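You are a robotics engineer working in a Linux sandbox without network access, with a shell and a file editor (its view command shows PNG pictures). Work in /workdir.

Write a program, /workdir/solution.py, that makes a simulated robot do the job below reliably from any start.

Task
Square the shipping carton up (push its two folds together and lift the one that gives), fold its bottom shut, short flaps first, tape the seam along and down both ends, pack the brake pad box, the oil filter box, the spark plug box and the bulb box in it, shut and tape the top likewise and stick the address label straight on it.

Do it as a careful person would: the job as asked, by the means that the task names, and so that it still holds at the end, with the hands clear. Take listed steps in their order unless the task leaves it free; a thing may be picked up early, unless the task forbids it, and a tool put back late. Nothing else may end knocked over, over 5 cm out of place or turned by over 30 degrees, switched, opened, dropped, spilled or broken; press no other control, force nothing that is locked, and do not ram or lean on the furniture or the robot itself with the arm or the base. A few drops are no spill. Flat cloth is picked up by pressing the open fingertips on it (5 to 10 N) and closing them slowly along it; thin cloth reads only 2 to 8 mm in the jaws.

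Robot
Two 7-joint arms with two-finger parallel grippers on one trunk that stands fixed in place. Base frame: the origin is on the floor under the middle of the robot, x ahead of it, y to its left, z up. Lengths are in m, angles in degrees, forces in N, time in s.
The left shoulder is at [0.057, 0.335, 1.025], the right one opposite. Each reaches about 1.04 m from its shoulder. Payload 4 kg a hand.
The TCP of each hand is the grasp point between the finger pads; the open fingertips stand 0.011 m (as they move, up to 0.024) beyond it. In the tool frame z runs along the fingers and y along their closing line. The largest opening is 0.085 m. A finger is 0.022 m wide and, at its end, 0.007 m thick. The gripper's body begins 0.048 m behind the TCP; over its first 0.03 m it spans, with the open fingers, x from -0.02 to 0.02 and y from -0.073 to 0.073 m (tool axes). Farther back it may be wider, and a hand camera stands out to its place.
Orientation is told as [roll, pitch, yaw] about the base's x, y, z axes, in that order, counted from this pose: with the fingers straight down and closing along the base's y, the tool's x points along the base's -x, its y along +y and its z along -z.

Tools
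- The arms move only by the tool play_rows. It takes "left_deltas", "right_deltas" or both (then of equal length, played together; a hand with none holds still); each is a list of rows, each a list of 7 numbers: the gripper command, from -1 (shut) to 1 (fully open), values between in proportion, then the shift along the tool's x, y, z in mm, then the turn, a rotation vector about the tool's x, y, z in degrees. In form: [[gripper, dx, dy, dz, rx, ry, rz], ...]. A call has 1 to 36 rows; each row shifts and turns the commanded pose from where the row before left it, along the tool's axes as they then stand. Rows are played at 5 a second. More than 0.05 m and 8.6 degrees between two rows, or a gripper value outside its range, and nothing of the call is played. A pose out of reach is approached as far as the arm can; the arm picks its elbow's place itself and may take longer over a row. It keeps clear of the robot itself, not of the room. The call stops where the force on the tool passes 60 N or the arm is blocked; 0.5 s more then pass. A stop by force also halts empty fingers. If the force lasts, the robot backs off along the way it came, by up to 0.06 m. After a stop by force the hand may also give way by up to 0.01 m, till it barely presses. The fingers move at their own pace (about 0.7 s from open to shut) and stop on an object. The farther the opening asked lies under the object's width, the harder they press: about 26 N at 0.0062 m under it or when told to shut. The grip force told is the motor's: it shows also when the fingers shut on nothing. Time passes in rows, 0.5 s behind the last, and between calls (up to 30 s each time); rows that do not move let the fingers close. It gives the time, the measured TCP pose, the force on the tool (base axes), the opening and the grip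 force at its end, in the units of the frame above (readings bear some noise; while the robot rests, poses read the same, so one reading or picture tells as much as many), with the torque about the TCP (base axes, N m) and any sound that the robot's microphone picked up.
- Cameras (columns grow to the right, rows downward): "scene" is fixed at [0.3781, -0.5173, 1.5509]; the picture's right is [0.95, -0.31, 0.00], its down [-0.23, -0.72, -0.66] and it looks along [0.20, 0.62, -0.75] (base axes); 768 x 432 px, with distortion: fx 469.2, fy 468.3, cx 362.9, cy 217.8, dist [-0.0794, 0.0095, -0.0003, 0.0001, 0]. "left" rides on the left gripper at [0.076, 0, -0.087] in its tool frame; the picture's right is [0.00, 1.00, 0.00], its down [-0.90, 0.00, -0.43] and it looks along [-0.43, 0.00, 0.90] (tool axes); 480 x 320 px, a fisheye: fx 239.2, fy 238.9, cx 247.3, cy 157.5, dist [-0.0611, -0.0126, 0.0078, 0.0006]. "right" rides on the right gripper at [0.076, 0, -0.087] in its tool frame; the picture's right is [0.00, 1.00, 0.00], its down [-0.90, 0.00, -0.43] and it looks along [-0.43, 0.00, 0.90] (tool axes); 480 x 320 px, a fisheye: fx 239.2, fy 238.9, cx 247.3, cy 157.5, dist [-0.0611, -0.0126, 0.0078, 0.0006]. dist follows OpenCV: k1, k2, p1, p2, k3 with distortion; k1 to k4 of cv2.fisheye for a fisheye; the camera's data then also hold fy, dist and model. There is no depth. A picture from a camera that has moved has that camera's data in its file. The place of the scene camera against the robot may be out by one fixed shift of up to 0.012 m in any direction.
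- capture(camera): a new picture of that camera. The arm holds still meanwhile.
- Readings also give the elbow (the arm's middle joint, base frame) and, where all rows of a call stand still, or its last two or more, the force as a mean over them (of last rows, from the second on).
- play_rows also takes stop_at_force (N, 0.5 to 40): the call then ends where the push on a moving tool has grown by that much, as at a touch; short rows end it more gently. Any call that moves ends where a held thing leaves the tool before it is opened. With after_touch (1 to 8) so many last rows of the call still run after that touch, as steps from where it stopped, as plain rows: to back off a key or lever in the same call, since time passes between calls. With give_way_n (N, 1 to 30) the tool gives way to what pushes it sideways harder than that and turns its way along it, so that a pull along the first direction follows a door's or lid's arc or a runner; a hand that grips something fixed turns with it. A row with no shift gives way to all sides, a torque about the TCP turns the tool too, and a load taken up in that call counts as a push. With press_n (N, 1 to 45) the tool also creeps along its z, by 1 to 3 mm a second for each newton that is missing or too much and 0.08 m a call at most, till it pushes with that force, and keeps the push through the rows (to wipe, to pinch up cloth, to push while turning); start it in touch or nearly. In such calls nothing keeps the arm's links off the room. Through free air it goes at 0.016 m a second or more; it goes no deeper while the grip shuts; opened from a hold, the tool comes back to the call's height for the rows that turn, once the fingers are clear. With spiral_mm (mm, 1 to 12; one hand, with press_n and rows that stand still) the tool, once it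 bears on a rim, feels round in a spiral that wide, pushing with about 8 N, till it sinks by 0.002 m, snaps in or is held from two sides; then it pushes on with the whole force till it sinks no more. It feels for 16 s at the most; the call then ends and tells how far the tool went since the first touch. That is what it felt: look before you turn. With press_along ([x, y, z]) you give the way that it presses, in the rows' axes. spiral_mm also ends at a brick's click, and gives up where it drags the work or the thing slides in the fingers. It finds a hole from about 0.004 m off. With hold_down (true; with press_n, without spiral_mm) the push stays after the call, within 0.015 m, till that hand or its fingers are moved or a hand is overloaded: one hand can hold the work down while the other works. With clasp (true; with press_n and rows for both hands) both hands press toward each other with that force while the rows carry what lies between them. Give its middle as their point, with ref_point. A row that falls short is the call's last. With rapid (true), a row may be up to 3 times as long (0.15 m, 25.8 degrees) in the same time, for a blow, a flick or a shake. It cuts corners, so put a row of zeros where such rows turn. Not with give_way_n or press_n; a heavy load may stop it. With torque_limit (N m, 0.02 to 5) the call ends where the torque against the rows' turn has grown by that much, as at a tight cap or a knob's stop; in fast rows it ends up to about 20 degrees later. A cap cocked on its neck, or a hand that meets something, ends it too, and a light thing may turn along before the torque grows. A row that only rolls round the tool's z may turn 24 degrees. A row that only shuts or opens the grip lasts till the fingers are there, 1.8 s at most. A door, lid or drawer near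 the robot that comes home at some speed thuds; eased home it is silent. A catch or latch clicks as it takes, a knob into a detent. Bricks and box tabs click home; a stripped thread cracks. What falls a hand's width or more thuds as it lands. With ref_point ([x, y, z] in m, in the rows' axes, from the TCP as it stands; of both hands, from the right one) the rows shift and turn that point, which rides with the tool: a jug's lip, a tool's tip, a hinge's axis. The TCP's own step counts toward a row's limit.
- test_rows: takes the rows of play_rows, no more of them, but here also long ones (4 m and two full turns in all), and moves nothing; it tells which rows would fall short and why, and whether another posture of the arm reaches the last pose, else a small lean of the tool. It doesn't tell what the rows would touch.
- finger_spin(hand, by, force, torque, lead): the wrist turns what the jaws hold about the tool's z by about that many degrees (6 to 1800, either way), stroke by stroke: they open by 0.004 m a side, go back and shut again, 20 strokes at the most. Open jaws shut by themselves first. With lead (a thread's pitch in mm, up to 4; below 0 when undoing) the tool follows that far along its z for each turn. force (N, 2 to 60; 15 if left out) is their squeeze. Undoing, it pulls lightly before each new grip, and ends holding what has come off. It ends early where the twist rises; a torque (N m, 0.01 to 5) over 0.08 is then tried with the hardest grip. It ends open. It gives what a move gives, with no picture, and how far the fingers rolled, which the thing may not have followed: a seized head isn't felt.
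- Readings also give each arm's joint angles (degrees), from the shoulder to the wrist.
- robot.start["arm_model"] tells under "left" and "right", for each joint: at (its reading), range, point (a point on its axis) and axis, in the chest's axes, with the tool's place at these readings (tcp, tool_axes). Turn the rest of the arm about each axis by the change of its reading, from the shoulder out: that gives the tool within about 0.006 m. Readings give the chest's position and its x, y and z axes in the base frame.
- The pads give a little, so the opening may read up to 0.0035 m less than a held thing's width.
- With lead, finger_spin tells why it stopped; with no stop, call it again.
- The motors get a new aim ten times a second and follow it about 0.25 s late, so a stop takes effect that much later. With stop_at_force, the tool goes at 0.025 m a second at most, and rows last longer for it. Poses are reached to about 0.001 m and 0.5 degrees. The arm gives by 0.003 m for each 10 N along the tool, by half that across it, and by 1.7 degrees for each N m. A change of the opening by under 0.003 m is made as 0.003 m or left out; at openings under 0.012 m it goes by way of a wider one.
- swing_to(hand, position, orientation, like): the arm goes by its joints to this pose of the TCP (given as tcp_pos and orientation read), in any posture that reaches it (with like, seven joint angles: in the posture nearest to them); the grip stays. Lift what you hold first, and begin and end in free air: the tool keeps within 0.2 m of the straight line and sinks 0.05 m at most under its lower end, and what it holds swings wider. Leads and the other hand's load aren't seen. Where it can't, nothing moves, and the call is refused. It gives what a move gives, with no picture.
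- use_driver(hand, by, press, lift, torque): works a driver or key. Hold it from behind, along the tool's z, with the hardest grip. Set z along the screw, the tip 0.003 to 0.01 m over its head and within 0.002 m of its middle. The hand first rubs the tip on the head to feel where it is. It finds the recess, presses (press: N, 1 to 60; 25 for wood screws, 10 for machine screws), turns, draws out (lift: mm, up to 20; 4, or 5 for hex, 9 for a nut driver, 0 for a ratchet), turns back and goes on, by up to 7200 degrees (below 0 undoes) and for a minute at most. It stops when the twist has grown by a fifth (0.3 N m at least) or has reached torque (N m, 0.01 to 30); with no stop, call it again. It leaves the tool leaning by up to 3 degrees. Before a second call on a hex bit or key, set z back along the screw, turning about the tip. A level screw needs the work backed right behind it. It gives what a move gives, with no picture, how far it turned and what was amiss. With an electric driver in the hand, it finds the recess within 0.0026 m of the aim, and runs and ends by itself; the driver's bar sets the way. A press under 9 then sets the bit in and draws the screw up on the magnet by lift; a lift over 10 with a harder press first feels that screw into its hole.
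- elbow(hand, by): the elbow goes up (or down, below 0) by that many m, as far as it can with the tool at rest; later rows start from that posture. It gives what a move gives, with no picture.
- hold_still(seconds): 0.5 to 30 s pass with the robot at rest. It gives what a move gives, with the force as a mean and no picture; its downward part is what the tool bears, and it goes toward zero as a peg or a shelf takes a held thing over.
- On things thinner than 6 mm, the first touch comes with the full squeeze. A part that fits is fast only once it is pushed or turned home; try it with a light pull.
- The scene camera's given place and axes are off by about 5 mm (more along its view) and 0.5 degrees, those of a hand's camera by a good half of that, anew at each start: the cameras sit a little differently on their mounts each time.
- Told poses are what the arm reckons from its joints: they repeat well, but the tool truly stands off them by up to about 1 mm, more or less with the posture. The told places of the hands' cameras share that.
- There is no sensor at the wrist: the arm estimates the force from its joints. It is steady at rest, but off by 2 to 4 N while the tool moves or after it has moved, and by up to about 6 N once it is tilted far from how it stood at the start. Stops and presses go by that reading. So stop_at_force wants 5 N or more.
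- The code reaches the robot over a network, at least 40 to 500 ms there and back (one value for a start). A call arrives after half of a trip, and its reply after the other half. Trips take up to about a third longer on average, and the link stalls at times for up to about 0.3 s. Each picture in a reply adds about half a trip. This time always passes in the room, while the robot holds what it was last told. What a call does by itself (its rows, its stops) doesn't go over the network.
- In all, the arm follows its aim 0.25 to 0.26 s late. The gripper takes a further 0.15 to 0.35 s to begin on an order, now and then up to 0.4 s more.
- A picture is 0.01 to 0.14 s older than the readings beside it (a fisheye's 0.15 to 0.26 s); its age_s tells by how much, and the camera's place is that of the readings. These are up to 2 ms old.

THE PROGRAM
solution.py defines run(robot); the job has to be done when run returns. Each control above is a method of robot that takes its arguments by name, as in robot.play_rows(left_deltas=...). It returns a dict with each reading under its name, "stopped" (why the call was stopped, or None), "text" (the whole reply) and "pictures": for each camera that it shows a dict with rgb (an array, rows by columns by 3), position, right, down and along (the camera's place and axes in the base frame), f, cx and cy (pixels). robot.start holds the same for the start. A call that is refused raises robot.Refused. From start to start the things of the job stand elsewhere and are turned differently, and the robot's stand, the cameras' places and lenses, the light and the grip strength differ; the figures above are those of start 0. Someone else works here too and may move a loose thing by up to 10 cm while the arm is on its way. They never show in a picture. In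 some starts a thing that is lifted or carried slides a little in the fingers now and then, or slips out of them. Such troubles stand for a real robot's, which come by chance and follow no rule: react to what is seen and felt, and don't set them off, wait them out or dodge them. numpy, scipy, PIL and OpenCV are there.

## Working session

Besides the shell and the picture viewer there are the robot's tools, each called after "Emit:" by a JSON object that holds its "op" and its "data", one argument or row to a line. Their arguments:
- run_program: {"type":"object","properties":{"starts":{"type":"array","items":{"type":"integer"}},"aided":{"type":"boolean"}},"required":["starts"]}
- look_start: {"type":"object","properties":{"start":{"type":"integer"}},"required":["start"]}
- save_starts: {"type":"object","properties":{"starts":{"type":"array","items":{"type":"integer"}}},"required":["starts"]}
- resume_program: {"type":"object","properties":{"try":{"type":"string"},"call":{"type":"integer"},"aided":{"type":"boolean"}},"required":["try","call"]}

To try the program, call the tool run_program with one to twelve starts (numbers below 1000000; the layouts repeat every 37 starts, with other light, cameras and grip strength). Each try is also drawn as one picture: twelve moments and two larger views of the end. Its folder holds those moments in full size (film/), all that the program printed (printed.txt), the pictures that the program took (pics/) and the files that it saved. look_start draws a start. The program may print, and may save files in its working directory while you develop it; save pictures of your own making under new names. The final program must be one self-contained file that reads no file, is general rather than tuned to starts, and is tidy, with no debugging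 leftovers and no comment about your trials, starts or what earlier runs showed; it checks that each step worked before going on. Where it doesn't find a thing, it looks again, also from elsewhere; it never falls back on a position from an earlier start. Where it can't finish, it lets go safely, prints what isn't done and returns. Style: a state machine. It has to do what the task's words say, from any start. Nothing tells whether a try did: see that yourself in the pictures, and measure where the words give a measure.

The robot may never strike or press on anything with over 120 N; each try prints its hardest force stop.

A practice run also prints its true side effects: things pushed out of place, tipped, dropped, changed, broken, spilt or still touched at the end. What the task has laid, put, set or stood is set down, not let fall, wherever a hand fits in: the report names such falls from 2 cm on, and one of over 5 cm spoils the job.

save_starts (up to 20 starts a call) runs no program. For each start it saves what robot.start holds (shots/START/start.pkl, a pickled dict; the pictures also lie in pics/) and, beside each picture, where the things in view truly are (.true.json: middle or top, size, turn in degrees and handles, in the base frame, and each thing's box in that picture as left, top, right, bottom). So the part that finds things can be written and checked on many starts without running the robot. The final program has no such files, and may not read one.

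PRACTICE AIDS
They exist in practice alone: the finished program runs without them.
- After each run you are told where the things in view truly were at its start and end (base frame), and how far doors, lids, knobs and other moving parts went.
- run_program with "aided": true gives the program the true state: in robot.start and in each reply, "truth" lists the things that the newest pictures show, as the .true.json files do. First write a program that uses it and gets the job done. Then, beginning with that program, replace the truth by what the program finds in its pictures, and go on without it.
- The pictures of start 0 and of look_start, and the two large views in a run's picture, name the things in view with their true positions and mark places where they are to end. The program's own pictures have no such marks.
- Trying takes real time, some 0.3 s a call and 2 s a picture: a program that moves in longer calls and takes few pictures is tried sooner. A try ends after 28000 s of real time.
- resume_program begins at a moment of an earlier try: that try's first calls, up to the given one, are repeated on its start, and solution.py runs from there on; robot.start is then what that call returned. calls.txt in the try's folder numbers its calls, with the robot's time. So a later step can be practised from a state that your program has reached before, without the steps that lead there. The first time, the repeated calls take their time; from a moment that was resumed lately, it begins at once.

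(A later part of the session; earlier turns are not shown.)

```bash
cd /workdir && cat src/paths.py src/grips.py src/eyes.py
```

```text
# ---------------------------------------------------------------- the hands' poses for each step

def leaning(x, y, camera=X):
    """Fingers that point down, tipped by these angles toward x and y."""
    return axes([sind(x) / cosd(x), sind(y) / cosd(y), -1], camera)


def descent(hand):
    return [hand.back(0.08).at_height(0.98), hand.back(0.08), hand]


def surveying(side, middle, turned):
    """A hand high over its half of the table, the camera upright or turned a quarter."""
    eye = vec(middle[0] + 0.1 - turned * (middle[0] - 0.42), middle[1] + 0.27 * side, TABLE + 0.41)
    return looking(eye, middle + (vec(-0.02, 0.14 * side, 0) if turned else vec(0.03, 0.2 * side, 0)),
                   -side * Y if turned else -X)


def viewing(side, middle):
    """A hand that looks down from its own side at the carton, whose middle is given."""
    half_height = middle[2] - TABLE
    return looking(middle + vec(-0.02, 0.2 * side, max(half_height + 0.25, 0.36)), middle - 0.03 * X)


def facing_end(side):
    """A hand that looks at an end wall."""
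    return looking(vec(0, side * (HALF_LENGTH + 0.14), 0.15), vec(0, side * HALF_LENGTH, 0))


def on_flat(side, z):
    """Fingertips over one half of the flat carton."""
    return tip_at(vec(0, 0.115 * side, z), leaning(0, -6 * side), 0.05)


def fold_places(shear):
    """Where the left and the right fold are to be, in the flat carton's frame, once it is open by this angle."""
    left = vec(0, np.interp(shear, [10, 60], [0.185, 0.095]), BOARD)
    return left, left + vec(0, -0.22 - 0.15 * cosd(shear), 0.15 * sind(shear))


def on_fold(side, shear, gap=0.0):
    """A hand that pushes its fold toward the other one, along the carton's diagonal."""
    left, right = fold_places(shear)
    bite = np.interp(shear, [2, 6, 15, 40, 80], [0.008, 0.014, 0.013, 0.007, 0.002]) - gap
    push = bite * unit(left - right) - BOARD * sind(shear) * Y
    if side > 0:
        lean = np.interp(shear, [40, 90], [5, 33])
        return tip_at(vec(0, (left - push)[1], 0.0016 + 0.022 * sind(lean)), leaning(0, -lean, Y), 0.05, x=-0.011)
    return tip_at(right + push - np.interp(shear, [50, 85], [0, 0.005]) * Z, leaning(0, 20), 0.03, y=0.015)


def on_roof(shear, dip, w=0.06):
    """The right hand on the upper wall of the opened carton."""
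    return tip_at(fold_places(shear)[1] + vec(0, 0.026, BOARD - dip), leaning(0, 20), w, y=-w / 2)


def middle_height(roll):
    """The height of the carton's middle as it rolls on the table: 0 is upright, 90 lying, 180 bottom up."""
    return TABLE + HALF_WIDTH * abs(sind(roll)) + max(LID * cosd(roll), -OPEN_END * cosd(roll))


def clasping(side, camera, tilt, gap):
    """A nearly level hand on an end wall, its camera turned from straight up, its wrist tilted toward the camera."""
    up = turn(Y, camera) @ Z
    R = axes(-side * cosd(tilt) * Y - sind(tilt) * up, up)
    return touching(side * (HALF_LENGTH + gap) * Y, side * Y, R, 0.05)


def steering(carton, side, gap):
    """A hand that comes slanting down on an end wall, from its own side however the carton is turned."""
    out = side * carton.R[:, 1]
    return touching(carton.p + (HALF_LENGTH + gap) * out + 0.012 * Z, out, leaning(10, -45 * side, -out), 0.05)


def on_flap(out, angle, radius, R, dip=0.004, aside=0.0, w=0.002):
    """Fingertips on the upper flap of the wall that faces out, so far from its hinge and aside from its middle."""
    hinge = out * (vec(HALF_WIDTH, HALF_LENGTH, 0) - BOARD) + (LONG_HINGE if out[0] else SHORT_HINGE) * Z
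    rise, normal = cosd(angle) * Z - sind(angle) * out, sind(angle) * Z + cosd(angle) * out
    return touching(hinge + radius * rise + (BOARD - dip) * normal + aside * (Y if out[0] else X), normal, R, w)


def on_short_flap(side, angle, dip=0.004):
    """The right hand ends near its hinge and leaning away, which leaves the middle to the left hand."""
    radius, lean = (np.interp(angle, [40, 100], ends) for ends in
                    (([0.055, 0.055], [25, 15]) if side > 0 else ([0.055, 0.03], [25, 50])))
    return on_flap(side * Y, angle, radius, leaning(12, -side * lean), dip, -0.025)


def on_both_short_flaps(w):
    """The left hand, its outer finger staying on the left flap while the inner one opens onto the right flap."""
    return tip_at(vec(-0.025, 0.042, SHORT_HINGE - 0.018), leaning(12, -13), w, y=-w / 2)


def on_long_flap(side, angle, dip=0.004):
    """The left hand takes the near long flap, the right hand the far one."""
    radius = np.interp(angle, [0, 35], [0.066, 0.047])
    return on_flap(-side * X, angle, radius, leaning(16, -32 * side), dip, -0.025 if side > 0 else -0.07)


def astride_seam(z, w):
    """The left hand with a finger on each long flap, at the end that the tape reaches last."""
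    return tip_at(vec(0, 0.085, LID + z), leaning(0, -25, -Y), w, x=-0.011)


def beside_seam(z):
    """The left hand on the far long flap, out of the tape gun's way."""
    return touching(vec(0.066, 0.06, LID + z), Z, leaning(-24, -19), 0.002)


def behind_gun(z):
    """The left hand in the middle of the lid, where the carton cannot spin round it."""
    return touching(vec(0.02, -0.005, LID + z), Z, leaning(-19, -22), 0.002)


GUN_GRIP = Pose([-0.1825, 0.0335, 0], leaning(30, 0), 0)
GUN_HEIGHT = TABLE + 0.029
GUN_PARTS = [(Pose([0, 0, 0]), (0.024, 0.024, 0.058)), (Pose([-0.147, 0.0335, 0]), (0.294, *HANDLE)),
             (Pose([-0.126, 0.044, -0.0285]), (0.112, 0.06, 0.001)),
             *((level(-0.103, 0.0605, 0, yaw), (0.102, 0.04, 0.058)) for yaw in (0, 45, 90, 135))]
# How the gun can rest, as its roll about the handle and its slope; and how it is set down to tip onto the next side.
ON_BACK, ON_EDGE, ON_NOSE, ON_FACE = (0, 0), (-90, 21), (-90, -50), (-180, 3)
RIGHTING = {ON_FACE: (-105, 20), ON_EDGE: (-40, 16), ON_NOSE: (-40, 16), ON_BACK: ON_BACK}


def gun_body(gun, parts=slice(None)):
    return np.concatenate([gun @ part @ cuboid(size) for part, size in GUN_PARTS[parts]])


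def resting(place, rest):
    """The gun on the table, turned about its grip from how it lies on its back at this place."""
    roll, slope = rest
    gun = place @ Pose(GUN_GRIP.p, turn(Y, -slope) @ turn(X, roll)) @ Pose(-GUN_GRIP.p)
    return gun + (TABLE - gun_body(gun)[..., 2].min()) * Z


def low_way(start, end, grip):
    """The hand's way between two poses that keeps the gun close over the table, from where it cannot fall far."""
    return [hand + (TABLE + 0.04 - gun_body(hand @ grip.inv())[..., 2].min()) * Z
            for hand in (start, *between(start, end, 8))]


def gun_grips(place, rest):
    """Grips on the handle of a fallen gun, as near to its weight as the hand has room for, each as (merit, grip)."""
    gun = resting(place, rest)
    closing = np.concatenate([hand_points(w) for w in (0.025, 0.037, 0.049, 0.06)])
    for lean, aslant, camera in product((45, 30, 10, -10, -25, -45), (0, 28, -28), (X, -X)):
        for back in np.arange(0, 0.065, 0.005):
            hand = Pose(gun @ (GUN_GRIP.p - back * X), place.R @ turn(X, aslant) @ leaning(lean, 0, camera), 0)
            grip = gun.inv() @ (hand + max(0, TABLE + 0.006 - (hand @ closing)[:, 2].min()) * Z)
            if clearance(grip @ hand_points(0.06), GUN_PARTS) > 0 and clearance(grip @ closing, GUN_PARTS[2:]) > 0.004:
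                yield -5 * back - abs(aslant) / 40, grip
                break


def gun_moves(place, rest, home, blocks):
    """The ways to bring a fallen gun home, or nearer to how it lay there, each as (merit, path, its parts)."""
    yaw = home.yaw if rest == ON_BACK else -10  # so turned, the arm can roll it
    for (merit, grip), share, detour in product(gun_grips(place, rest), (1, 0.6, 0.3, 0), (0, 0.1)):
        goal = home.turned(Z, yaw + (1 - share) * wrap(place.yaw - yaw) - home.yaw)
        if rest != ON_BACK or share < 1:
            goal += (home.R - goal.R) @ grip.p - 0.045 * X
        start, end = resting(place, rest) @ grip, resting(goal, RIGHTING[rest] if share == 1 else rest) @ grip
        openings = [w for w in (0.05, 0.06, 0.07, OPEN) if (end @ hand_points(w))[:, 2].min() > TABLE]
        if not openings:
            continue
        way = [hand + -detour * sind(22.5 * i) * Y for i, hand in enumerate(low_way(start, end, grip))]
        room = [clearance(hand @ hand_points(0.06), blocks) for hand in descent(start)] * 4
        room += [clearance(borders(gun_body(hand @ grip.inv())), blocks) for hand in way]
        merit += share + (share == 1) + 10 * np.minimum(room, 0.02).sum() - detour / 2 + 5 * max(openings)
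        yield merit, [*descent(start), *way, *descent(end)[::-1]], start, way, end.jaws(max(openings))


def by_roller(grip, seen):
    """The grip, shifted so that it has the roller where the grip seen has it."""
    return Pose(grip.R @ seen.R.T @ seen.p, grip.R, 0)


def gun_at(y, z, lean):
    """The gun with its roller in the seam's plane, so far over the lid, and its handle leaning ahead."""
    return Pose([0, y, LID + z], turn(X, -lean) @ axes(-X, -Z))


def gun_on(y, z, lean, normal):
    """The gun with its roller pressed on a face. Arm and wrist give way, so it is led deeper by as much."""
    gun = gun_at(y, z, lean) + ROLLER * normal
    lever, force = gun.R @ GUN_GRIP.p, -TAPE_FORCE * normal
    return gun + 0.0005 * force + 0.044 * np.cross(np.cross(lever, force), lever)


# The gun's way round the carton, as (y, z, lean).
TAPE_FORCE = 8
TAPE_APPROACH = [(-0.19, -0.048, 0), (-0.14, -0.06, -30)]
FIRST_END = [(-HALF_LENGTH, -0.062, -30), (-HALF_LENGTH, -0.03, -28), (-HALF_LENGTH, -0.005, -25)]
FIRST_CORNER = [(-0.112, 0.013, -20), (-0.101, 0.014, -12)]
SEAM_START = [(-0.097, 0, -10), (-0.05, 0, 5)]
SEAM_REST = [(-0.05, 0, 5), (0.01, 0, 18), (0.06, 0, 33), (0.108, 0, 50)]
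LAST_CORNER = [(0.124, 0.008, 54), (0.128, -0.006, 54)]
LAST_END = [(HALF_LENGTH, -0.011, 54), (HALF_LENGTH, -0.03, 54), (HALF_LENGTH, -0.062, 54)]
TAPE_CUT = [(0.14, -0.062, 50), (0.21, -0.045, 30), (0.17, 0.065, 45)]
TAPE_RETURN = [(0.11, 0.068, 50), (0.03, 0.068, 30), (-0.05, 0.068, 5), (-0.19, 0.068, 0)]
TAPE_WAY = TAPE_APPROACH + FIRST_END + SEAM_START + SEAM_REST + LAST_END + TAPE_CUT + TAPE_RETURN

PINCH_DEPTH = 0.013


def pinching(pitch, skewed, w, depth=PINCH_DEPTH):
    """The left hand on the label's end, skewed to its length; the frame lies at that end, x along the label."""
    return tip_at(depth * X, turn(Y, pitch) @ turn(Z, skewed) @ axes(X, -Y), w)


def laying_label(angle, skewed):
    """The held end of the label comes down on an arc round the place of its free end."""
    end = vec(HALF_WIDTH / 2, 0.145 * cosd(angle) - LABEL[0] / 2, LID + 0.002 + 0.145 * sind(angle))
    pitch = np.interp(angle, [4, 45], [25, 12])
    return Pose(end + 0.011 * sind(pitch) * abs(sind(skewed)) * Z, turn(Z, -90)) @ pinching(pitch, skewed, 0, 0)


def dabbing(y, z):
    """The right hand's fingertips over the label."""
    return touching(vec(HALF_WIDTH / 2, y, LID + z), Z, leaning(0, 25, Y), 0.035)


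def hand_points(w):
    """Points on the outside of the fingers, their links, the camera and the wrist."""
    tip = tip_reach(w)
    profile = [(w / 2, tip), (w / 2 + 0.007, tip), (w / 2 + 0.009, tip - 0.03), (w / 2 + 0.031, tip - 0.048),
               (0.06 + 0.15 * w, -0.085)]
    finger = np.concatenate([np.linspace(a, b, 6) for a, b in zip(profile, profile[1:])])
    return np.array([(x, side * y, z) for y, z in finger for side in (1, -1) for x in (-0.011, 0, 0.011)]
                    + [(x, y, -0.083) for x in (-0.053, 0.063, 0.097) for y in (-0.015, 0.015)]
                    + [(0.045 * cosd(a), 0.045 * sind(a), z) for a in range(0, 360, 45) for z in (-0.14, -0.22, -0.31)])


def clearance(points, blocks):
    """The least distance of the points from blocks, given as (pose, size); below 0 inside."""
    gaps = [abs(pose.inv() @ points) - np.divide(size, 2) for pose, size in blocks]
    return min((np.linalg.norm(np.maximum(gap, 0), axis=-1) + np.minimum(gap.max(-1), 0)).min() for gap in gaps)


def rightmost(blocks):
    return min((pose @ cuboid(size))[..., 1].min() for pose, size in blocks)


def box_grips(name, pose, size, blocks):
    """The ways to take a box across its width for which the hand has room.

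    Each is (merit, the hand's path, name, the hand's pose in the frame of the box's foot once it is held).
    """
    length, width, height = size
    depth = min(height - 0.006, 0.024)
    for yaw in range(0, 360, 90 if length - width < 0.002 else 180):
        foot = pose.turned(Z, yaw).at_height(TABLE)
        for offset in np.linspace(-1, 1, 5) * (length / 2 - 0.022):
            pitch = max(5, np.degrees((abs(SLOTS[name][1]) - offset - 0.048) / 0.11))  # away from the carton's end wall
            held = tip_at(vec(offset, 0, height - depth + 0.008 * sind(pitch)), leaning(-pitch, 0), width - 0.0035)
            hand = foot @ held.jaws(width + 0.01)
            room = min(clearance(hand.back(d) @ hand_points(hand.w), blocks) for d in np.arange(0, 0.09, 0.01))
            if room > 0.005:
                merit = min(room, 0.012) - abs(offset) / 8 - 0.004 * (wrap(foot.yaw + 20) / 120) ** 4
                yield merit, descent(hand), name, held


def box_drags(name, pose, size, blocks):
    """The ways to draw a box along the table with the fingertips on its top, each as (merit, path, name)."""
    for quarter, camera, lean, distance, inset in product(range(4), (1, -1), (15, 30, 45, 60), (0.035, 0.06), (0.006, 0.014)):
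        out = pose.turned(Z, 90 * quarter).R[:, 0]
        spot = pose.p + (size[2] / 2 - 0.002) * Z - (size[quarter % 2] / 2 - inset) * out  # so far back, it won't tip
        hand = touching(spot, Z, axes(-cosd(lean) * Z - sind(lean) * out, camera * out), 0.02)
        shift = distance * out
        path = [*between(hand.back(0.09), hand, 9), *between(hand, hand + shift, 4)]
        room = min(0.012, clearance((pose + shift) @ borders(cuboid(size)), blocks),
                   clearance(np.array([place @ hand_points(hand.w) for place in path]), blocks))
        merit = room + 2 * min(room, 0) + 0.01 * any(box_grips(name, pose + shift, size, blocks))
        merit += 0.002 * hand.R[0, 0] - lean / 12000 - distance / 100 - inset / 2
        yield merit, [*descent(hand), hand + shift], name


def packing(name, width, held):
    """The hand with a box over the carton, and in the box's slot, where it leans to keep its links off the wall."""
    side, y = SLOTS[name]
    over = level(0, 0.035, OPEN_END + 0.04, -90 * np.sign(y))
    foot = Pose([0, y, 2 * BOARD - LID + 0.002 + width / 2 * sind(17)], over.R)
    hand = foot.turned(Y, -17 * side) @ held
    outmost = max(side * (hand @ hand_points(width + 0.007))[:, 0])
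    return over @ held, hand + side * (HALF_WIDTH - 2 * BOARD - outmost) * X


class Eyes:
    """Finds the things of the job with the two hands' cameras."""

    def __init__(self, robot, arms):
        self.robot, self.arms = robot, arms
        self.grey, self.mount = {}, {hand: np.zeros(6) for hand in SIDE}

    def view(self, hand):
        picture = self.robot.capture(camera=hand)['pictures'][hand]
        return View(picture, self.grey[hand], self.mount[hand], self.arms.pose(hand).w)

    def views(self, **poses):
        self.arms.reach(wait=0.4, **poses)
        return [self.view(hand) for hand in poses]

    def find(self, what, near, stations, fit):
        """Looks from stations(near) until fit(views, near) is sure of the thing, from elsewhere if it is not."""
        offsets = [vec(0, 0, 0), vec(0.015, 0, 0.03), vec(-0.06, 0, 0.06)]
        for _ in range(6):
            views = self.views(**{hand: station + offsets[0] for hand, station in stations(near).items()})
            pose, form, match = fit(views, near)
            if match < 0.5:
                offsets = offsets[1:] + offsets[:1]
            elif np.linalg.norm(pose.p - near.p) < 0.025:
                return pose, form
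            near = pose
        raise Trouble(f'the {what} is not to be seen')

    def survey(self):
        """The table's near edge, and the poses of carton, tape gun, label and boxes."""
        first = [View(self.robot.start['pictures'][hand]) for hand in SIDE]
        self.grey = {hand: view.grey for hand, view in zip(SIDE, first)}
        edge = table_edge(first)
        flat = level(edge + 0.16, fit_flat(first, level(edge + 0.16, 0, TABLE))[0].p[1], TABLE)
        second, turned = (self.views(**{hand: surveying(side, flat.p, quarter) for hand, side in SIDE.items()})
                          for quarter in (False, True))
        carton = self.calibrate(fit_flat(second, flat)[0], first, second, turned)
        gun = fit_gun(second[1:], flat + vec(0.21, -0.38, GUN_HEIGHT - TABLE))[0]
        label = fit_label(second[:1], flat + vec(0.17, 0.3, FEEDER[2]))[0]
        boxes = {name: fit_box(name, [second[0], turned[0]], flat + vec(-0.04, 0.33, 0))[:2] for name in BOXES}
        return edge, carton, gun, label, boxes

    def calibrate(self, flat, *pairs):
        """Works out how the cameras sit on their mounts from pairs of views of the flat carton."""
        patches = [view.patch('brown', flat.p, 0.15) for pair in pairs for view in pair]
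        points = borders(flat_shape(), 16)

        def pixels(x):
            mounts = list(x[3:].reshape(2, 6)) * len(pairs)
            return [patch.view.project(level(x[0], x[1], TABLE, x[2]) @ points, mount)
                    for patch, mount in zip(patches, mounts)]

        spread = np.r_[0.02, 0.02, 5, ([0.0015] * 3 + [0.0025] * 3) * 2]
        x, share = fit_outline(patches, pixels, np.r_[flat.p[:2], flat.yaw, np.zeros(12)], spread)
        if share < 0.8:
            return flat
        self.mount = dict(zip(SIDE, x[3:].reshape(2, 6)))
        for pair in pairs:
            for hand, view in zip(SIDE, pair):
                view.mount = self.mount[hand]
        return level(x[0], x[1], TABLE, x[2])

    def carton(self, near, fit):
        return self.find('carton', near, lambda pose: {hand: viewing(side, pose.at_height(max(pose.p[2], 0.79)).p)
                                                       for hand, side in SIDE.items()}, fit)

    def gun(self, near):
        def stations(pose):
            middle = pose @ GUN_GRIP.p
            return {'right': looking(np.minimum(middle, [0.8, 1, 1]) + 0.33 * Z, middle - 0.025 * X)}
        return self.find('tape gun', near, stations, fit_gun)

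    def gun_grip(self):
        for _ in range(2):
            grip, match = fit_gun_grip(self.view('right'), self.arms.pose('right'))
            if match > 0.6:
                return grip
        raise Trouble('the tape gun sits badly in the hand')

    def box(self, name, near, label):
        def stations(pose):
            slant = np.interp(np.linalg.norm((pose.p - label.p)[:2]), [0.09, 0.15], [0.16, 0])  # to see under the label
            aside = max(0.04, pose.p[1] + 0.03 - self.arms.kin['left'].elbow_limit)
            return {'left': looking(pose.p + vec(0.02 - slant, -aside, 0.31), pose.p)}
        return self.find(name, near, stations, partial(fit_box, name))

    def contents(self, carton):
        """The boxes that show in the open carton."""
        found = set()
        for view in self.views(**{hand: viewing(side, carton.p) for hand, side in SIDE.items()}):
            inside = Patch(view, view.clear).drawn(view.project(borders(carton @ cuboid((0.15, 0.22, 0.1)))))
            found |= {name for name in BOXES if (grow(view.coloured(BOXES[name][0]), -1) & inside).sum() > 60}
        return found

    def label(self, near):
        return self.find('label', near, lambda pose: {'left': looking(pose.p + 0.24 * Z, pose.p)}, fit_label)[0]

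    def taped(self, carton):
        """Whether tape covers all of the seam and runs down both ends."""
        views = self.views(**{hand: carton @ facing_end(side) for hand, side in SIDE.items()})
        return all(taped_spots(*seen, carton).all() for seen in zip(views, SIDE.values()))

    def expect(self, what, patch, faces, play=0.005):
        """The last look before a touch."""
        if patch.astray(faces, play) > 0.04:
            raise Trouble(f'the {what} is not where it was')
```

```bash
cd /workdir && cat src/cam.py src/shapes.py src/fits.py; cat mk.py src/dbg.py
```

```text
# ---------------------------------------------------------------- seeing

HUES = {'brown': (32, 9), 'red': (4, 13), 'yellow': (49, 9), 'green': (130, 22), 'blue': (214, 20)}


def grow(mask, pixels):
    """The mask widened by so many pixels (narrowed, below 0)."""
    kernel = cv2.getStructuringElement(cv2.MORPH_ELLIPSE, (2 * abs(pixels) + 1,) * 2)
    return (cv2.dilate if pixels > 0 else cv2.erode)(mask.astype(np.uint8), kernel) > 0


def blobs(mask, gap=2):
    """The outer contours of a mask whose narrow gaps are closed."""
    closed = grow(grow(mask, gap), -gap).astype(np.uint8)
    return cv2.findContours(closed, cv2.RETR_EXTERNAL, cv2.CHAIN_APPROX_NONE)[0]


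def filled(contours, shape):
    return cv2.drawContours(np.zeros(shape, np.uint8), contours, -1, 1, cv2.FILLED) > 0


def hull(mask):
    return filled([cv2.convexHull(cv2.findNonZero(mask.astype(np.uint8)))], mask.shape) if mask.any() else mask


def at_pixels(image, px, order=0):
    return map_coordinates(image, [px[..., 1], px[..., 0]], order=order, mode='nearest')


class View:
    """A picture of a hand's fisheye camera, taken at the opening w."""

    def __init__(self, picture, grey=None, mount=np.zeros(6), w=OPEN):
        self.rgb = cv2.GaussianBlur(np.asarray(picture['rgb'], np.float32), (0, 0), 0.7) + 1
        self.told = Pose(picture['position'], axes(picture['along'], vec(*picture['right'])))
        self.f, self.c = vec(picture['f'], picture['fy']), vec(picture['cx'], picture['cy'])
        self.dist = vec(*picture['dist'])
        self.mount = mount
        self.grey = self.table_colour() if grey is None else grey
        balanced = (self.rgb / self.grey).astype(np.float32)
        self.hue, self.saturation, self.value = cv2.split(cv2.cvtColor(balanced, cv2.COLOR_RGB2HSV))
        u, v = np.meshgrid(*((np.arange(n) - c) / f for n, c, f in zip(self.hue.shape[::-1], self.c, self.f)))
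        aside = abs(u) + 0.02 - 3.53 * w
        fingers = (v > 0.07 + 0.82 * w) & (aside > 0) & (aside < 0.12 + v + 2 * (OPEN - w) * v) | (v > 0.53)
        self.clear = ~fingers & (np.hypot(u, v) < 0.98)
        self.clear[[0, 1, -2, -1]] = self.clear[:, [0, 1, -2, -1]] = False

    def table_colour(self):
        """The table's grey as this camera shows it; it sets white balance and brightness."""
        spots = np.stack(np.meshgrid(np.linspace(0.5, 0.8, 30), np.linspace(-0.4, 0.45, 80), TABLE), -1)
        px = self.project(spots.reshape(-1, 3))
        rgb = np.stack([at_pixels(plane, px) for plane in cv2.split(self.rgb)], -1)
        rgb = rgb[(rgb.min(1) > 0.5 * np.median(rgb)) & (rgb.max(1) < 1.45 * rgb.min(1))]
        return np.median(rgb / rgb.mean(1, keepdims=True), 0) * np.median(rgb)

    def camera(self, mount=None):
        """The camera's pose, corrected by how it sits on its mount (shift and rotation vector)."""
        mount = self.mount if mount is None else mount
        return self.told @ Pose(mount[:3], cv2.Rodrigues(mount[3:])[0])

    def project(self, points, mount=None):
        q = self.camera(mount).inv() @ points
        r = np.maximum(np.hypot(q[..., 0], q[..., 1]), 1e-9)
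        angle = np.arctan2(r, q[..., 2])
        bent = angle * np.polyval([*self.dist[::-1], 1], np.minimum(angle, 1.3) ** 2)
        return q[..., :2] * (bent / r)[..., None] * self.f + self.c

    def on_level(self, px, z):
        """The points at height z that these pixels show."""
        K = np.array([[self.f[0], 0, self.c[0]], [0, self.f[1], self.c[1]], [0, 0, 1]])
        xy = cv2.fisheye.undistortPoints(np.array(px, float).reshape(-1, 1, 2), K, self.dist).reshape(-1, 2)
        camera = self.camera()
        rays = np.c_[xy, np.ones(len(xy))] @ camera.R.T
        return camera.p + rays * ((z - camera.p[2]) / np.minimum(rays[:, 2:], -1e-3))

    def coloured(self, colour):
        """The pixels of this colour, out to where its strength has fallen by half."""
        if colour == 'white':
            brightest = cv2.dilate(self.value, np.ones((5, 5)))
            darkest = cv2.erode(self.value, np.ones((5, 5)))
            edge = np.minimum((brightest + darkest) / 2, 0.85 * brightest)
            return (self.saturation < 0.17) & (brightest > 1.4) & (self.value > edge)
        hue, width = HUES[colour]
        chroma = self.saturation * self.value * (abs(wrap(self.hue - hue)) < width)
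        strong = (chroma > 0.2) & (self.saturation > 0.16)
        shaded = (chroma > 0.06) & (self.saturation > 0.2) & grow(grow(strong, -1), 10)
        return (strong | shaded) & (chroma > 0.5 * cv2.dilate(chroma, np.ones((5, 5))))

    def pale(self, largest):
        """Print and glare: bright spots of weak colour, up to that many pixels each."""
        mask = (self.value > 1.3) & (self.saturation < 0.4) & ~grow(grow(self.coloured('brown'), -6), 9)
        _, labels, stats, _ = cv2.connectedComponentsWithStats(mask.astype(np.uint8))
        return mask & (stats[:, cv2.CC_STAT_AREA] < largest)[labels]

    def around(self, mask, point, reach):
        """The larger blobs of the mask that lie round a point."""
        found = [blob for blob in blobs(mask) if cv2.contourArea(blob) > 40
                 and np.linalg.norm(self.on_level(blob.mean(0), point[2])[0] - point) < reach]
        least = 0.15 * max(map(cv2.contourArea, found), default=0)
        return filled([blob for blob in found if cv2.contourArea(blob) > least], mask.shape)

    def within(self, point, reach):
        """The pixels that show a level disc round a point."""
        rim = self.project([point + reach * vec(cosd(a), sind(a), 0) for a in range(0, 360, 10)])
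        return filled([np.round(rim).astype(np.int32)], self.hue.shape)

    def patch(self, colour, point, reach):
        return Patch(self, self.around(self.coloured(colour), point, reach))


class Patch:
    """The pixels of a view that are taken to show one thing."""

    def __init__(self, view, mask):
        self.view, self.mask = view, mask
        inside, outside = (cv2.distanceTransform(m.astype(np.uint8), cv2.DIST_L2, 5) for m in (mask, ~mask))
        self.distance = np.clip(np.where(self.mask, 0.5 - inside, outside - 0.5), -99, 99)

    def drawn(self, px, zoom=1):
        """The pixels that faces with these borders cover."""
        canvas = np.zeros(np.multiply(self.mask.shape, zoom), np.uint8)
        for face in np.round(px * zoom * 8).astype(np.int32):
            cv2.fillPoly(canvas, [face], 1, shift=3)
        return canvas > 0

    def on_outline(self, px):
        """Which points of the faces' borders lie on the visible outline of the whole."""
        canvas = self.drawn(px, 2)
        inner = grow(filled(blobs(canvas, 4), canvas.shape), -1)
        return ~at_pixels(inner, 2 * px) & at_pixels(self.view.clear, px)

    def overlap(self, px):
        """How much of the patch and of these faces is common to both."""
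        drawn = self.drawn(px)
        return (drawn & self.mask & self.view.clear).sum() / max(1, ((drawn | self.mask) & self.view.clear).sum())

    def astray(self, faces, play):
        """The share of the patch that lies more than play off these faces; 1 if they should show and do not."""
        drawn, seen = self.drawn(self.view.project(borders(faces))), self.mask & self.view.clear
        if seen.sum() < 0.3 * (drawn & self.view.clear).sum() - 150:
            return 1.0
        distance = np.linalg.norm(faces - self.view.told.p, axis=-1).min()
        return (seen & ~grow(drawn, int(play * self.view.f[0] / distance) + 1)).sum() / (seen.sum() + 300)

    def offset(self, px, z):
        """The level shift that brings the middle of these faces onto the patch's middle."""
        masks = [m & self.view.clear for m in (self.mask, self.drawn(px))]
        if not all(m.any() for m in masks):
            return np.zeros(2)
        seen, drawn = self.view.on_level([np.argwhere(m).mean(0)[::-1] for m in masks], z)
        return (seen - drawn)[:2]


def borders(faces, n=8):
    """Points along the borders of four-cornered faces."""
    f = np.arange(n)[:, None] / n
    return (faces[:, :, None] * (1 - f) + np.roll(faces, -1, 1)[:, :, None] * f).reshape(len(faces), -1, 3)


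def fit_outline(patches, pixels, guess, spread, scales=(8, 2, 1)):
    """Fits a model's outline to the patches' outlines.

    pixels(x) gives the model's borders in each patch's view, spread how far x may stray from the guess.
    Returns x and the share of the outline that matches.
    """
    def misses(u):
        return np.concatenate([at_pixels(patch.distance, px[chosen], 1)
                               for patch, px, chosen in zip(patches, pixels(guess + u * spread), outlines)])

    def cost(u):
        miss = misses(u)
        return np.r_[np.sign(miss) * scale * np.sqrt(np.log1p((miss / scale) ** 2)), u]

    def slopes(u):
        here = cost(u)
        return np.column_stack([(cost(u + step) - here) / 0.004 for step in 0.004 * np.eye(len(u))])

    u = np.zeros(len(guess))
    for scale in scales:
        outlines = [patch.on_outline(px) for patch, px in zip(patches, pixels(guess + u * spread))]
        if sum(chosen.sum() for chosen in outlines) < 20:
            return guess, 0.0
        u = least_squares(cost, u, slopes, max_nfev=12, ftol=1e-3).x
    return guess + u * spread, np.mean(abs(misses(u)) < 2)


def locate(patches, shape, near, yaws, joints=((),), play=()):
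    """Finds a thing that stands level at the height of the pose near.

    shape(*angles) gives its faces; joints lists the likely angles, from which they may stray by play.
    Returns its pose, its angles and how well it matches, from 0 to 1.
    """
    def pixels(x):
        points = level(x[0], x[1], near.p[2], x[2]) @ borders(shape(*x[3:]))
        return [patch.view.project(points) for patch in patches]

    def centred(x):
        for _ in range(2):
            x[:2] += np.mean([patch.offset(px, near.p[2]) for patch, px in zip(patches, pixels(x))], 0)
        return x

    def overlap(x):
        return np.mean([patch.overlap(px) for patch, px in zip(patches, pixels(x))])

    guesses = [np.r_[near.p[:2], near.yaw, angles] for angles in joints]
    guesses += [centred(np.r_[near.p[:2], near.yaw + yaw, angles]) for yaw in yaws for angles in joints]
    fits = [fit_outline(patches, pixels, guess, np.r_[0.05, 0.05, 20, play])
            for guess in sorted(guesses, key=overlap, reverse=True)[:3]]
    x, match = max(((x, share * overlap(x)) for x, share in fits), key=lambda fit: fit[1])
    return level(x[0], x[1], near.p[2], x[2]), x[3:], match


# ---------------------------------------------------------------- the things' shapes, as four-cornered faces

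def prism(ring, shift):
    """The faces of a convex prism over a ring of points."""
    ring = np.array(ring, float)
    after = np.roll(ring, -1, 0)
    base = np.stack([ring[:-1], ring[1:], ring[-2::-1], ring[:0:-1]], 1)[:len(ring) // 2 - 1]
    return np.concatenate([np.stack([ring, after, after + shift, ring + shift], 1), base, base + shift])


def cuboid(size, middle=np.zeros(3)):
    return prism(middle + np.array([[1, 1, -1], [-1, 1, -1], [-1, -1, -1], [1, -1, -1]]) * size / 2, size[2] * Z)


def carton_shape(upper=(0, 0, 0, 0), lower=0, shear=90):
    """The carton with its flaps folded in by these angles; upper goes -x, -y, +x, +y."""
    across, along = (HALF_WIDTH - BOARD) * vec(sind(shear), -cosd(shear), 0), (HALF_LENGTH - BOARD) * Y
    corners = [along - across, -along - across, across - along, across + along]
    faces = []
    for a, b, hinge, angle in zip(corners, corners[1:] + corners[:1], (LONG_HINGE, SHORT_HINGE) * 2, upper):
        run = unit(b - a)
        out = np.cross(run, Z)
        panels = [(-hinge * Z, Z, 2 * hinge, 0)]
        panels += [(hinge * end, cosd(fold) * end - sind(fold) * out, FLAP, 0.002)
                   for end, fold in ((Z, angle), (-Z, lower))]
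        for root, rise, height, inset in panels:
            foot = np.array([a + inset * run, b - inset * run]) + root + BOARD / 2 * out
            middle = np.concatenate([foot, foot[::-1] + height * rise])
            faces += [middle + side * BOARD / 2 * np.cross(run, rise) for side in (1, -1)]
    return np.array(faces)


def lying_shape(shear):
    """The carton on its long wall; the frame lies on the table under its middle."""
    return Pose((BOARD + (HALF_WIDTH - BOARD) * sind(shear)) * Z, turn(Y, -90)) @ carton_shape(shear=shear)


def flat_shape():
    return lying_shape(2)


def gun_shape(side=1):
    """The tape gun's red parts, hub and handle; its frame lies in the roller, x away from the handle.

    From side 1 all of them show, from side -1 a plate hides some of both, and edge-on (0) only the handle shows.
    """
    arc, front = (np.linspace(24, 156, 8), -0.18) if side < 0 else (range(0, 360, 20), -0.1627)
    hub = prism([[-0.1045 + 0.0357 * cosd(a), 0.06 + 0.0357 * sind(a), 0.0256 * side] for a in arc], 0.002 * side * Z)
    handle = cuboid((front + 0.2947, *HANDLE), vec((front - 0.2947) / 2, 0.0335, 0))
    return np.concatenate([hub, handle]) if side else handle


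def label_shape():
    return cuboid((*LABEL, 0))[-1:]


def table_edge(views):
    """The x at which the dark floor gives way to the table."""
    xs = np.arange(0.33, 0.6, 0.002)
    spots = np.stack(np.meshgrid(xs, np.linspace(-0.35, 0.42, 60), TABLE, indexing='ij'), -1)[:, :, 0]
    grey = [np.where(view.clear & (view.saturation < 0.2), view.value, np.nan) for view in views]
    values = np.hstack([at_pixels(image, view.project(spots)) for image, view in zip(grey, views)])
    return xs[2 + np.argmax(np.nan_to_num(values[4:] - values[:-4]).sum(1))]


def fit_flat(views, near):
    return locate([view.patch('brown', near.p, 0.2) for view in views], flat_shape, near, range(-30, 31, 15))


def fit_lying(views, near):
    patches = [view.patch('brown', near.p + 0.05 * Z, 0.18) for view in views]
    return locate(patches, lying_shape, near, (-15, 0, 15), [[2], [25], [50], [70], [90]], [10])


def fit_standing(views, near):
    """Also gives the angles of the upper flaps."""
    lower = 90 if near.p[2] < middle_height(90) else 0
    flaps = [(0, 0, 0, 0), (0, 45, 0, 45), (0, 90, 50, 90), (50, 90, 0, 90), (50, 90, 50, 90), (90, 90, 90, 90)]
    return locate([view.patch('brown', near.p, 0.16) for view in views], lambda *upper: carton_shape(upper, lower),
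                  near, (-20, 0, 20), flaps, [6] * 4)


def fit_rolled(taped, views, near):
    """Also tells how far the open carton is rolled over. Once taped, it stands upright if no tape shows on top."""
    patches = [view.patch('brown', near.p, 0.18) for view in views]
    fits = []
    for roll in (90, 180):
        faces = carton_shape(lower=90 * taped) @ turn(Y, roll).T
        pose, _, match = locate(patches, lambda: faces, near.at_height(middle_height(roll)), (-20, 0, 20))
        fits.append((pose, roll, match))
    pose, roll, match = max(fits, key=lambda fit: fit[2])
    far_halves = [taped_spots(view, -side, pose) for view, side in zip(views, SIDE.values())]  # free of glare
    if taped and roll == 180 and np.mean(far_halves) < 0.5:
        return pose.at_height(middle_height(0)), 0, match
    return pose, roll, match


def gun_patch(view, near):
    return view.patch('red', near @ GUN_GRIP.p, 0.3)


def fit_gun(views, near):
    """Also tells how the gun rests. Where little but the handle shows, the roll of tape tells its ends apart."""
    patch, brown, fits = gun_patch(views[0], near), views[0].coloured('brown'), []
    sights = (ON_BACK, 1), (ON_FACE, -1), (ON_EDGE, 0), (ON_EDGE, 1), (ON_NOSE, 0)
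    for (rest, side), half in product(sights, (0, 180)):
        faces = resting(level(0, 0, 0), rest) @ gun_shape(side) - GUN_HEIGHT * Z
        place, _, match = locate([patch], lambda: faces, near.turned(Z, half), range(-84, 85, 12))
        roll = patch.drawn(patch.view.project(gun_body(resting(place, rest), slice(3, None)))) & patch.view.clear
        fits.append((place, rest, match * min(1, 4 * (roll & (brown | patch.mask)).sum() / (roll.sum() + 1))))
        if rest == ON_BACK and match > 0.8:
            break
    return max(fits, key=lambda fit: fit[2])


def fit_gun_grip(view, hand):
    """The hand's pose on the gun, which may have drooped or slid between the pads, and how well it matches."""
    def grip(x):
        return GUN_GRIP.turned(Y, -x[3]) + vec(x[0], 0, x[2])

    def pixels(x):
        return [view.project(hand @ (grip(x) + x[1] * Y).inv() @ borders(gun_shape()))]

    red, chroma = view.coloured('red'), view.saturation * view.value
    red &= chroma > 0.55 * np.median(np.r_[chroma[red], 0])
    patch = Patch(view, filled([blob for blob in blobs(grow(grow(red, -2), 2)) if len(blob) > 150], red.shape))
    guesses = [vec(x, 0, z, droop) for x in (-0.03, -0.015, 0) for z in (0, 0.012, 0.026) for droop in range(-15, 16, 3)]
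    guess = max(guesses, key=lambda x: patch.overlap(pixels(x)[0]) - 5 * x[2])
    x = fit_outline([patch], pixels, guess, vec(0.02, 0.003, 0.001, 10), (20, 8, 3))[0]
    return grip(x), patch.overlap(pixels(x)[0])


def taped_spots(view, side, carton):
    """For spots on half of the seam and down one end: whether they are redder than the board beside them."""
    line = [(0, side * y, LID) for y in np.arange(0.005, 0.1, 0.015)]
    line += [(0, side * HALF_LENGTH, LID - z) for z in (0.012, 0.03, 0.047)]
    redness = np.log(cv2.blur(view.rgb[..., 0] / view.rgb[..., 2], (5, 5)))
    across = at_pixels(redness, view.project(carton @ (vec(*line)[:, None] + np.outer([-0.012, 0.012, -0.05, 0.05], X))))
    return across[:, :2].max(1) - across[:, 2:].max(1) > 0.2


def label_patch(view, near):
    return Patch(view, view.around(view.coloured('white') & view.within(near.p, 0.105), near.p, 0.08))


def fit_label(views, near):
    for _ in range(2):
        near, _, match = locate([label_patch(view, near) for view in views], label_shape, near, range(-45, 46, 15))
    return near, (), match


def free_end(view, carton):
    """How far beside its place on the lid the free end of the label hangs; None if no label hangs there."""
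    z = carton.p[2] + LID + 0.06
    white = grow(view.coloured('white') & view.clear, -1)
    if white.any():
        x, y, _ = (carton.inv() @ view.on_level(np.argwhere(white)[:, ::-1], z) - 0.041 * X).T
        over = (abs(x) < 0.085) & (abs(y) < HALF_LENGTH)
        if over.sum() > 1500:
            end = over & (y < np.percentile(y[over], 2) + 0.025)
            return np.percentile(x[end], [2, 98]).mean()
    return None


def box_patch(view, name, near, glare=False):
    """A box's colour; with glare, also the pale spots that adjoin it."""
    mask = view.around(view.coloured(BOXES[name][0]), near.p, 0.2)
    if glare and mask.any():
        middle = view.on_level(np.argwhere(mask).mean(0)[::-1], near.p[2])[0]
        whole = mask | view.pale(view.within(middle, 0.045).sum())
        labels = cv2.connectedComponents(grow(whole, 1).astype(np.uint8))[1]
        mask = whole & np.isin(labels, labels[mask]) & view.within(middle, 0.075)
    return Patch(view, hull(mask))


def fit_box(name, views, near):
    """Also gives the box's size as it lies, for it may have tipped onto its side."""
    (length, width, height), fits = BOXES[name][1], []
    for glare in (False, True):
        patches = [box_patch(view, name, near, glare) for view in views]
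        for size, likelihood in (((length, width, height), 1), ((length, height, width), 0.93)):
            middle = near.at_height(TABLE + size[2] / 2)
            pose, _, match = locate(patches, lambda: cuboid(size), middle, range(0, 180, 15))
            fits.append((pose, size, match * likelihood))
    return max(fits, key=lambda fit: fit[2])


# mk.py [stop=STATE] [from=RUN:CALL] : builds the development solution.py
import sys,json,glob
a=dict(x.split('=') for x in sys.argv[1:])
s=''.join(open('src/%s.py'%f).read() for f in 'base kin arms paths grips cam shapes fits eyes job dbg'.split())
r='None'
if 'from' in a:
    run,call=a['from'].split(':'); L=[l for l in open(glob.glob('runs/%s/**/states.jsonl'%run,recursive=True)[0]) if json.loads(l)['call']==int(call)]
    r='json.loads(%r, object_hook=undump)'%L[-1]
s+='STOP = %r\nRESUME = %s\n'%(a.get('stop'),r)
if 'extra' in a: s+=open(a['extra']).read()
open('solution.py','w').write(s); compile(s,'solution.py','exec')
# ================= development only
import json, inspect, os
np.set_printoptions(precision=3, suppress=True, linewidth=200)
def P4(p): return [round(float(v), 4) for v in (*p.p, p.yaw)]
class Spy:
    def __init__(s, r): s.r = r; s.start = r.start; s.Refused = r.Refused; s.T = {}; s.n = RESUME['call'] if RESUME else 0; s.last = r.start; s.log = open('log.jsonl', 'w'); s.note('start', {}, r.start)
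    def tag(s):
        f = inspect.currentframe(); t = []
        while f:
            if isinstance(f.f_locals.get('self'), (Job, Eyes)) and f.f_code.co_name not in ('both', 'come_down', 'go_up', 'find', 'views', 'view', '<listcomp>'): t.append('%s:%d' % (f.f_code.co_name, f.f_lineno))
            f = f.f_back
        return '/'.join(t[::-1])
    def note(s, name, kw, r):
        if 'truth' in r: s.T = {t['name'].replace('shipping carton ', ''): t for t in r['truth']}
        d = {k: v for k, v in r.items() if k not in ('pictures', 'text', 'arm_model')}
        d['tail'] = [l for l in r.get('text', '').split('\n') if not re.match(r'(left|right)(_| joints allow)|clock|chest', l)]
        d.update(n=s.n, name=name, tag=s.tag(), kw=kw)
        s.log.write(json.dumps(d, default=lambda a: np.asarray(a).tolist()) + '\n'); s.log.flush()
        if name != 'capture': s.last = r
        if r.get('stopped') or 'out of reach' in r.get('text', ''): print('  !', s.n, d['tag'], ' | '.join(d['tail'])[-150:].replace('; the commanded pose is now the measured one', ''), file=OUT)
    def __getattr__(s, name):
        def call(**kw):
            s.n += 1
            try: r = getattr(s.r, name)(**kw)
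            except s.Refused as e: s.n -= 1; s.note('refused', kw, s.last); raise
            s.note(name, kw, r); return r
        return call
    def carton(s):
        T = s.T; out = ' '.join('%s=%g' % (''.join(w[0] for w in n.replace('back', 'K').split()), t['now']) for n, t in sorted(T.items()) if abs(t.get('now', 0)) > 0.5 and n not in ('back wall', 'right wall'))
        if 'left wall' in T and 'right wall' in T:
            a, b = vec(*T['left wall']['centre']), vec(*T['right wall']['centre']); out = '%s %.1f ' % (np.round((a + b) / 2, 4).tolist(), np.degrees(np.arctan2(b[0] - a[0], a[1] - b[1]))) + out
        return out
OUT = open('out.txt', 'w', buffering=1)
_find = Eyes.find
def find(self, what, near, stations, fit, *a, **k):
    def fit2(views, near):
        r = fit(views, near); t = next((t for n, t in self.robot.T.items() if what in n and 'feeder' not in n), None)
        print('   see', self.robot.n, what, P4(r[0]), *[np.round(np.asarray(x, float), 2) for x in r[1:]], '| true', self.robot.carton() if what == 'carton' else t and (t['centre'], t['yaw'], t['tilt'], t.get('handles', '')), file=OUT)
        return r
    return _find(self, what, near, stations, fit2, *a, **k)
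Eyes.find = find
def debug(self):
    self.robot.capture(camera='scene'); print('   dbg', self.robot.n, self.robot.carton(), file=OUT)
Eyes.debug = debug
def dump(o):
    if isinstance(o, Pose): return {'Pose': [o.p.tolist(), o.R.tolist(), o.w]}
    if isinstance(o, set): return {'set': list(o)}
    return {'arr': o.tolist()} if isinstance(o, np.ndarray) else o.item()
def undump(d): return Pose(*d['Pose']) if 'Pose' in d else np.array(d['arr']) if 'arr' in d else set(d['set']) if 'set' in d else d
def note_state(job, name):
    r = job.arms.robot
    st = dict(call=r.n, state=name, job={k: v for k, v in vars(job).items() if k not in ('arms', 'eyes')}, eyes=dict(grey=job.eyes.grey, mount=job.eyes.mount),
              arms=dict(aim=job.arms.aim, holding=job.arms.holding), room=job.arms.kin['left'].elbow_limit, model=MODEL)
    open('states.jsonl', 'a').write(json.dumps(st, default=dump) + '\n')
    print('#', name, 'call', r.n, 't', r.last['clock'], file=OUT)
_astray = Patch.astray
def astray(self, faces, play):
    r = _astray(self, faces, play); print('   astray', SPY.n, round(r, 3), file=OUT); return r
Patch.astray = astray
_fgg = fit_gun_grip
def fit_gun_grip(view, hand):
    g, m = _fgg(view, hand); t = SPY.T.get('red tape gun'); out = ''
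    if t:
        I = (hand @ g.inv()).inv(); c, h = I @ t['centre'], I @ t['handles'][0]; out = 'roller err x %.0f z %.0f' % (1000 * (c[0] + 0.1395), 1000 * (c[2] + 1.49 * (c[2] - h[2])))
    print('   grip', SPY.n, (1000 * (g.p - GUN_GRIP.p)).round(1), 'droop %.1f' % -np.degrees(rotvec(g.R @ GUN_GRIP.R.T))[1], round(m, 2), out, 'F', SPY.last['right_grasp_force'], file=OUT)
    return g, m
def logged(name):
    f = getattr(Job, name)
    def state(self):
        note_state(self, name)
        if name == STOP and SPY.n > (RESUME or {}).get('call', 0): return None
        try: return f(self)
        except Trouble as e:
            import traceback; print('TROUBLE', SPY.n, e, [(f.name, f.lineno) for f in traceback.extract_tb(e.__traceback__)][1:4], file=OUT); raise
    state.__name__ = name; setattr(Job, name, state)
for _n in list(vars(Job))[list(vars(Job)).index('survey'):list(vars(Job)).index('recover')]:
    if len(inspect.signature(getattr(Job, _n)).parameters) == 1: logged(_n)
def run(robot):
    global MODEL, SPY
    MODEL = RESUME['model'] if RESUME else {k: robot.start[k] for k in ('arm_model', 'chest position', 'chest axes')}
    spy = SPY = Spy(robot); spy.start = spy.last = {**robot.start, **MODEL}
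    job = Job(spy); state = job.survey
    if RESUME:
        if any(np.linalg.norm(job.arms.pose(h).p - RESUME['arms']['aim'][h].p) > 0.006 for h in SIDE): return print('REPLAY DIVERGED')
        for o, k in ((job, 'job'), (job.eyes, 'eyes'), (job.arms, 'arms')): vars(o).update(RESUME[k])
        job.arms.kin['left'].elbow_limit = RESUME['room']; state = getattr(job, RESUME['state'])
    job.work(state); note_state(job, 'end')
```

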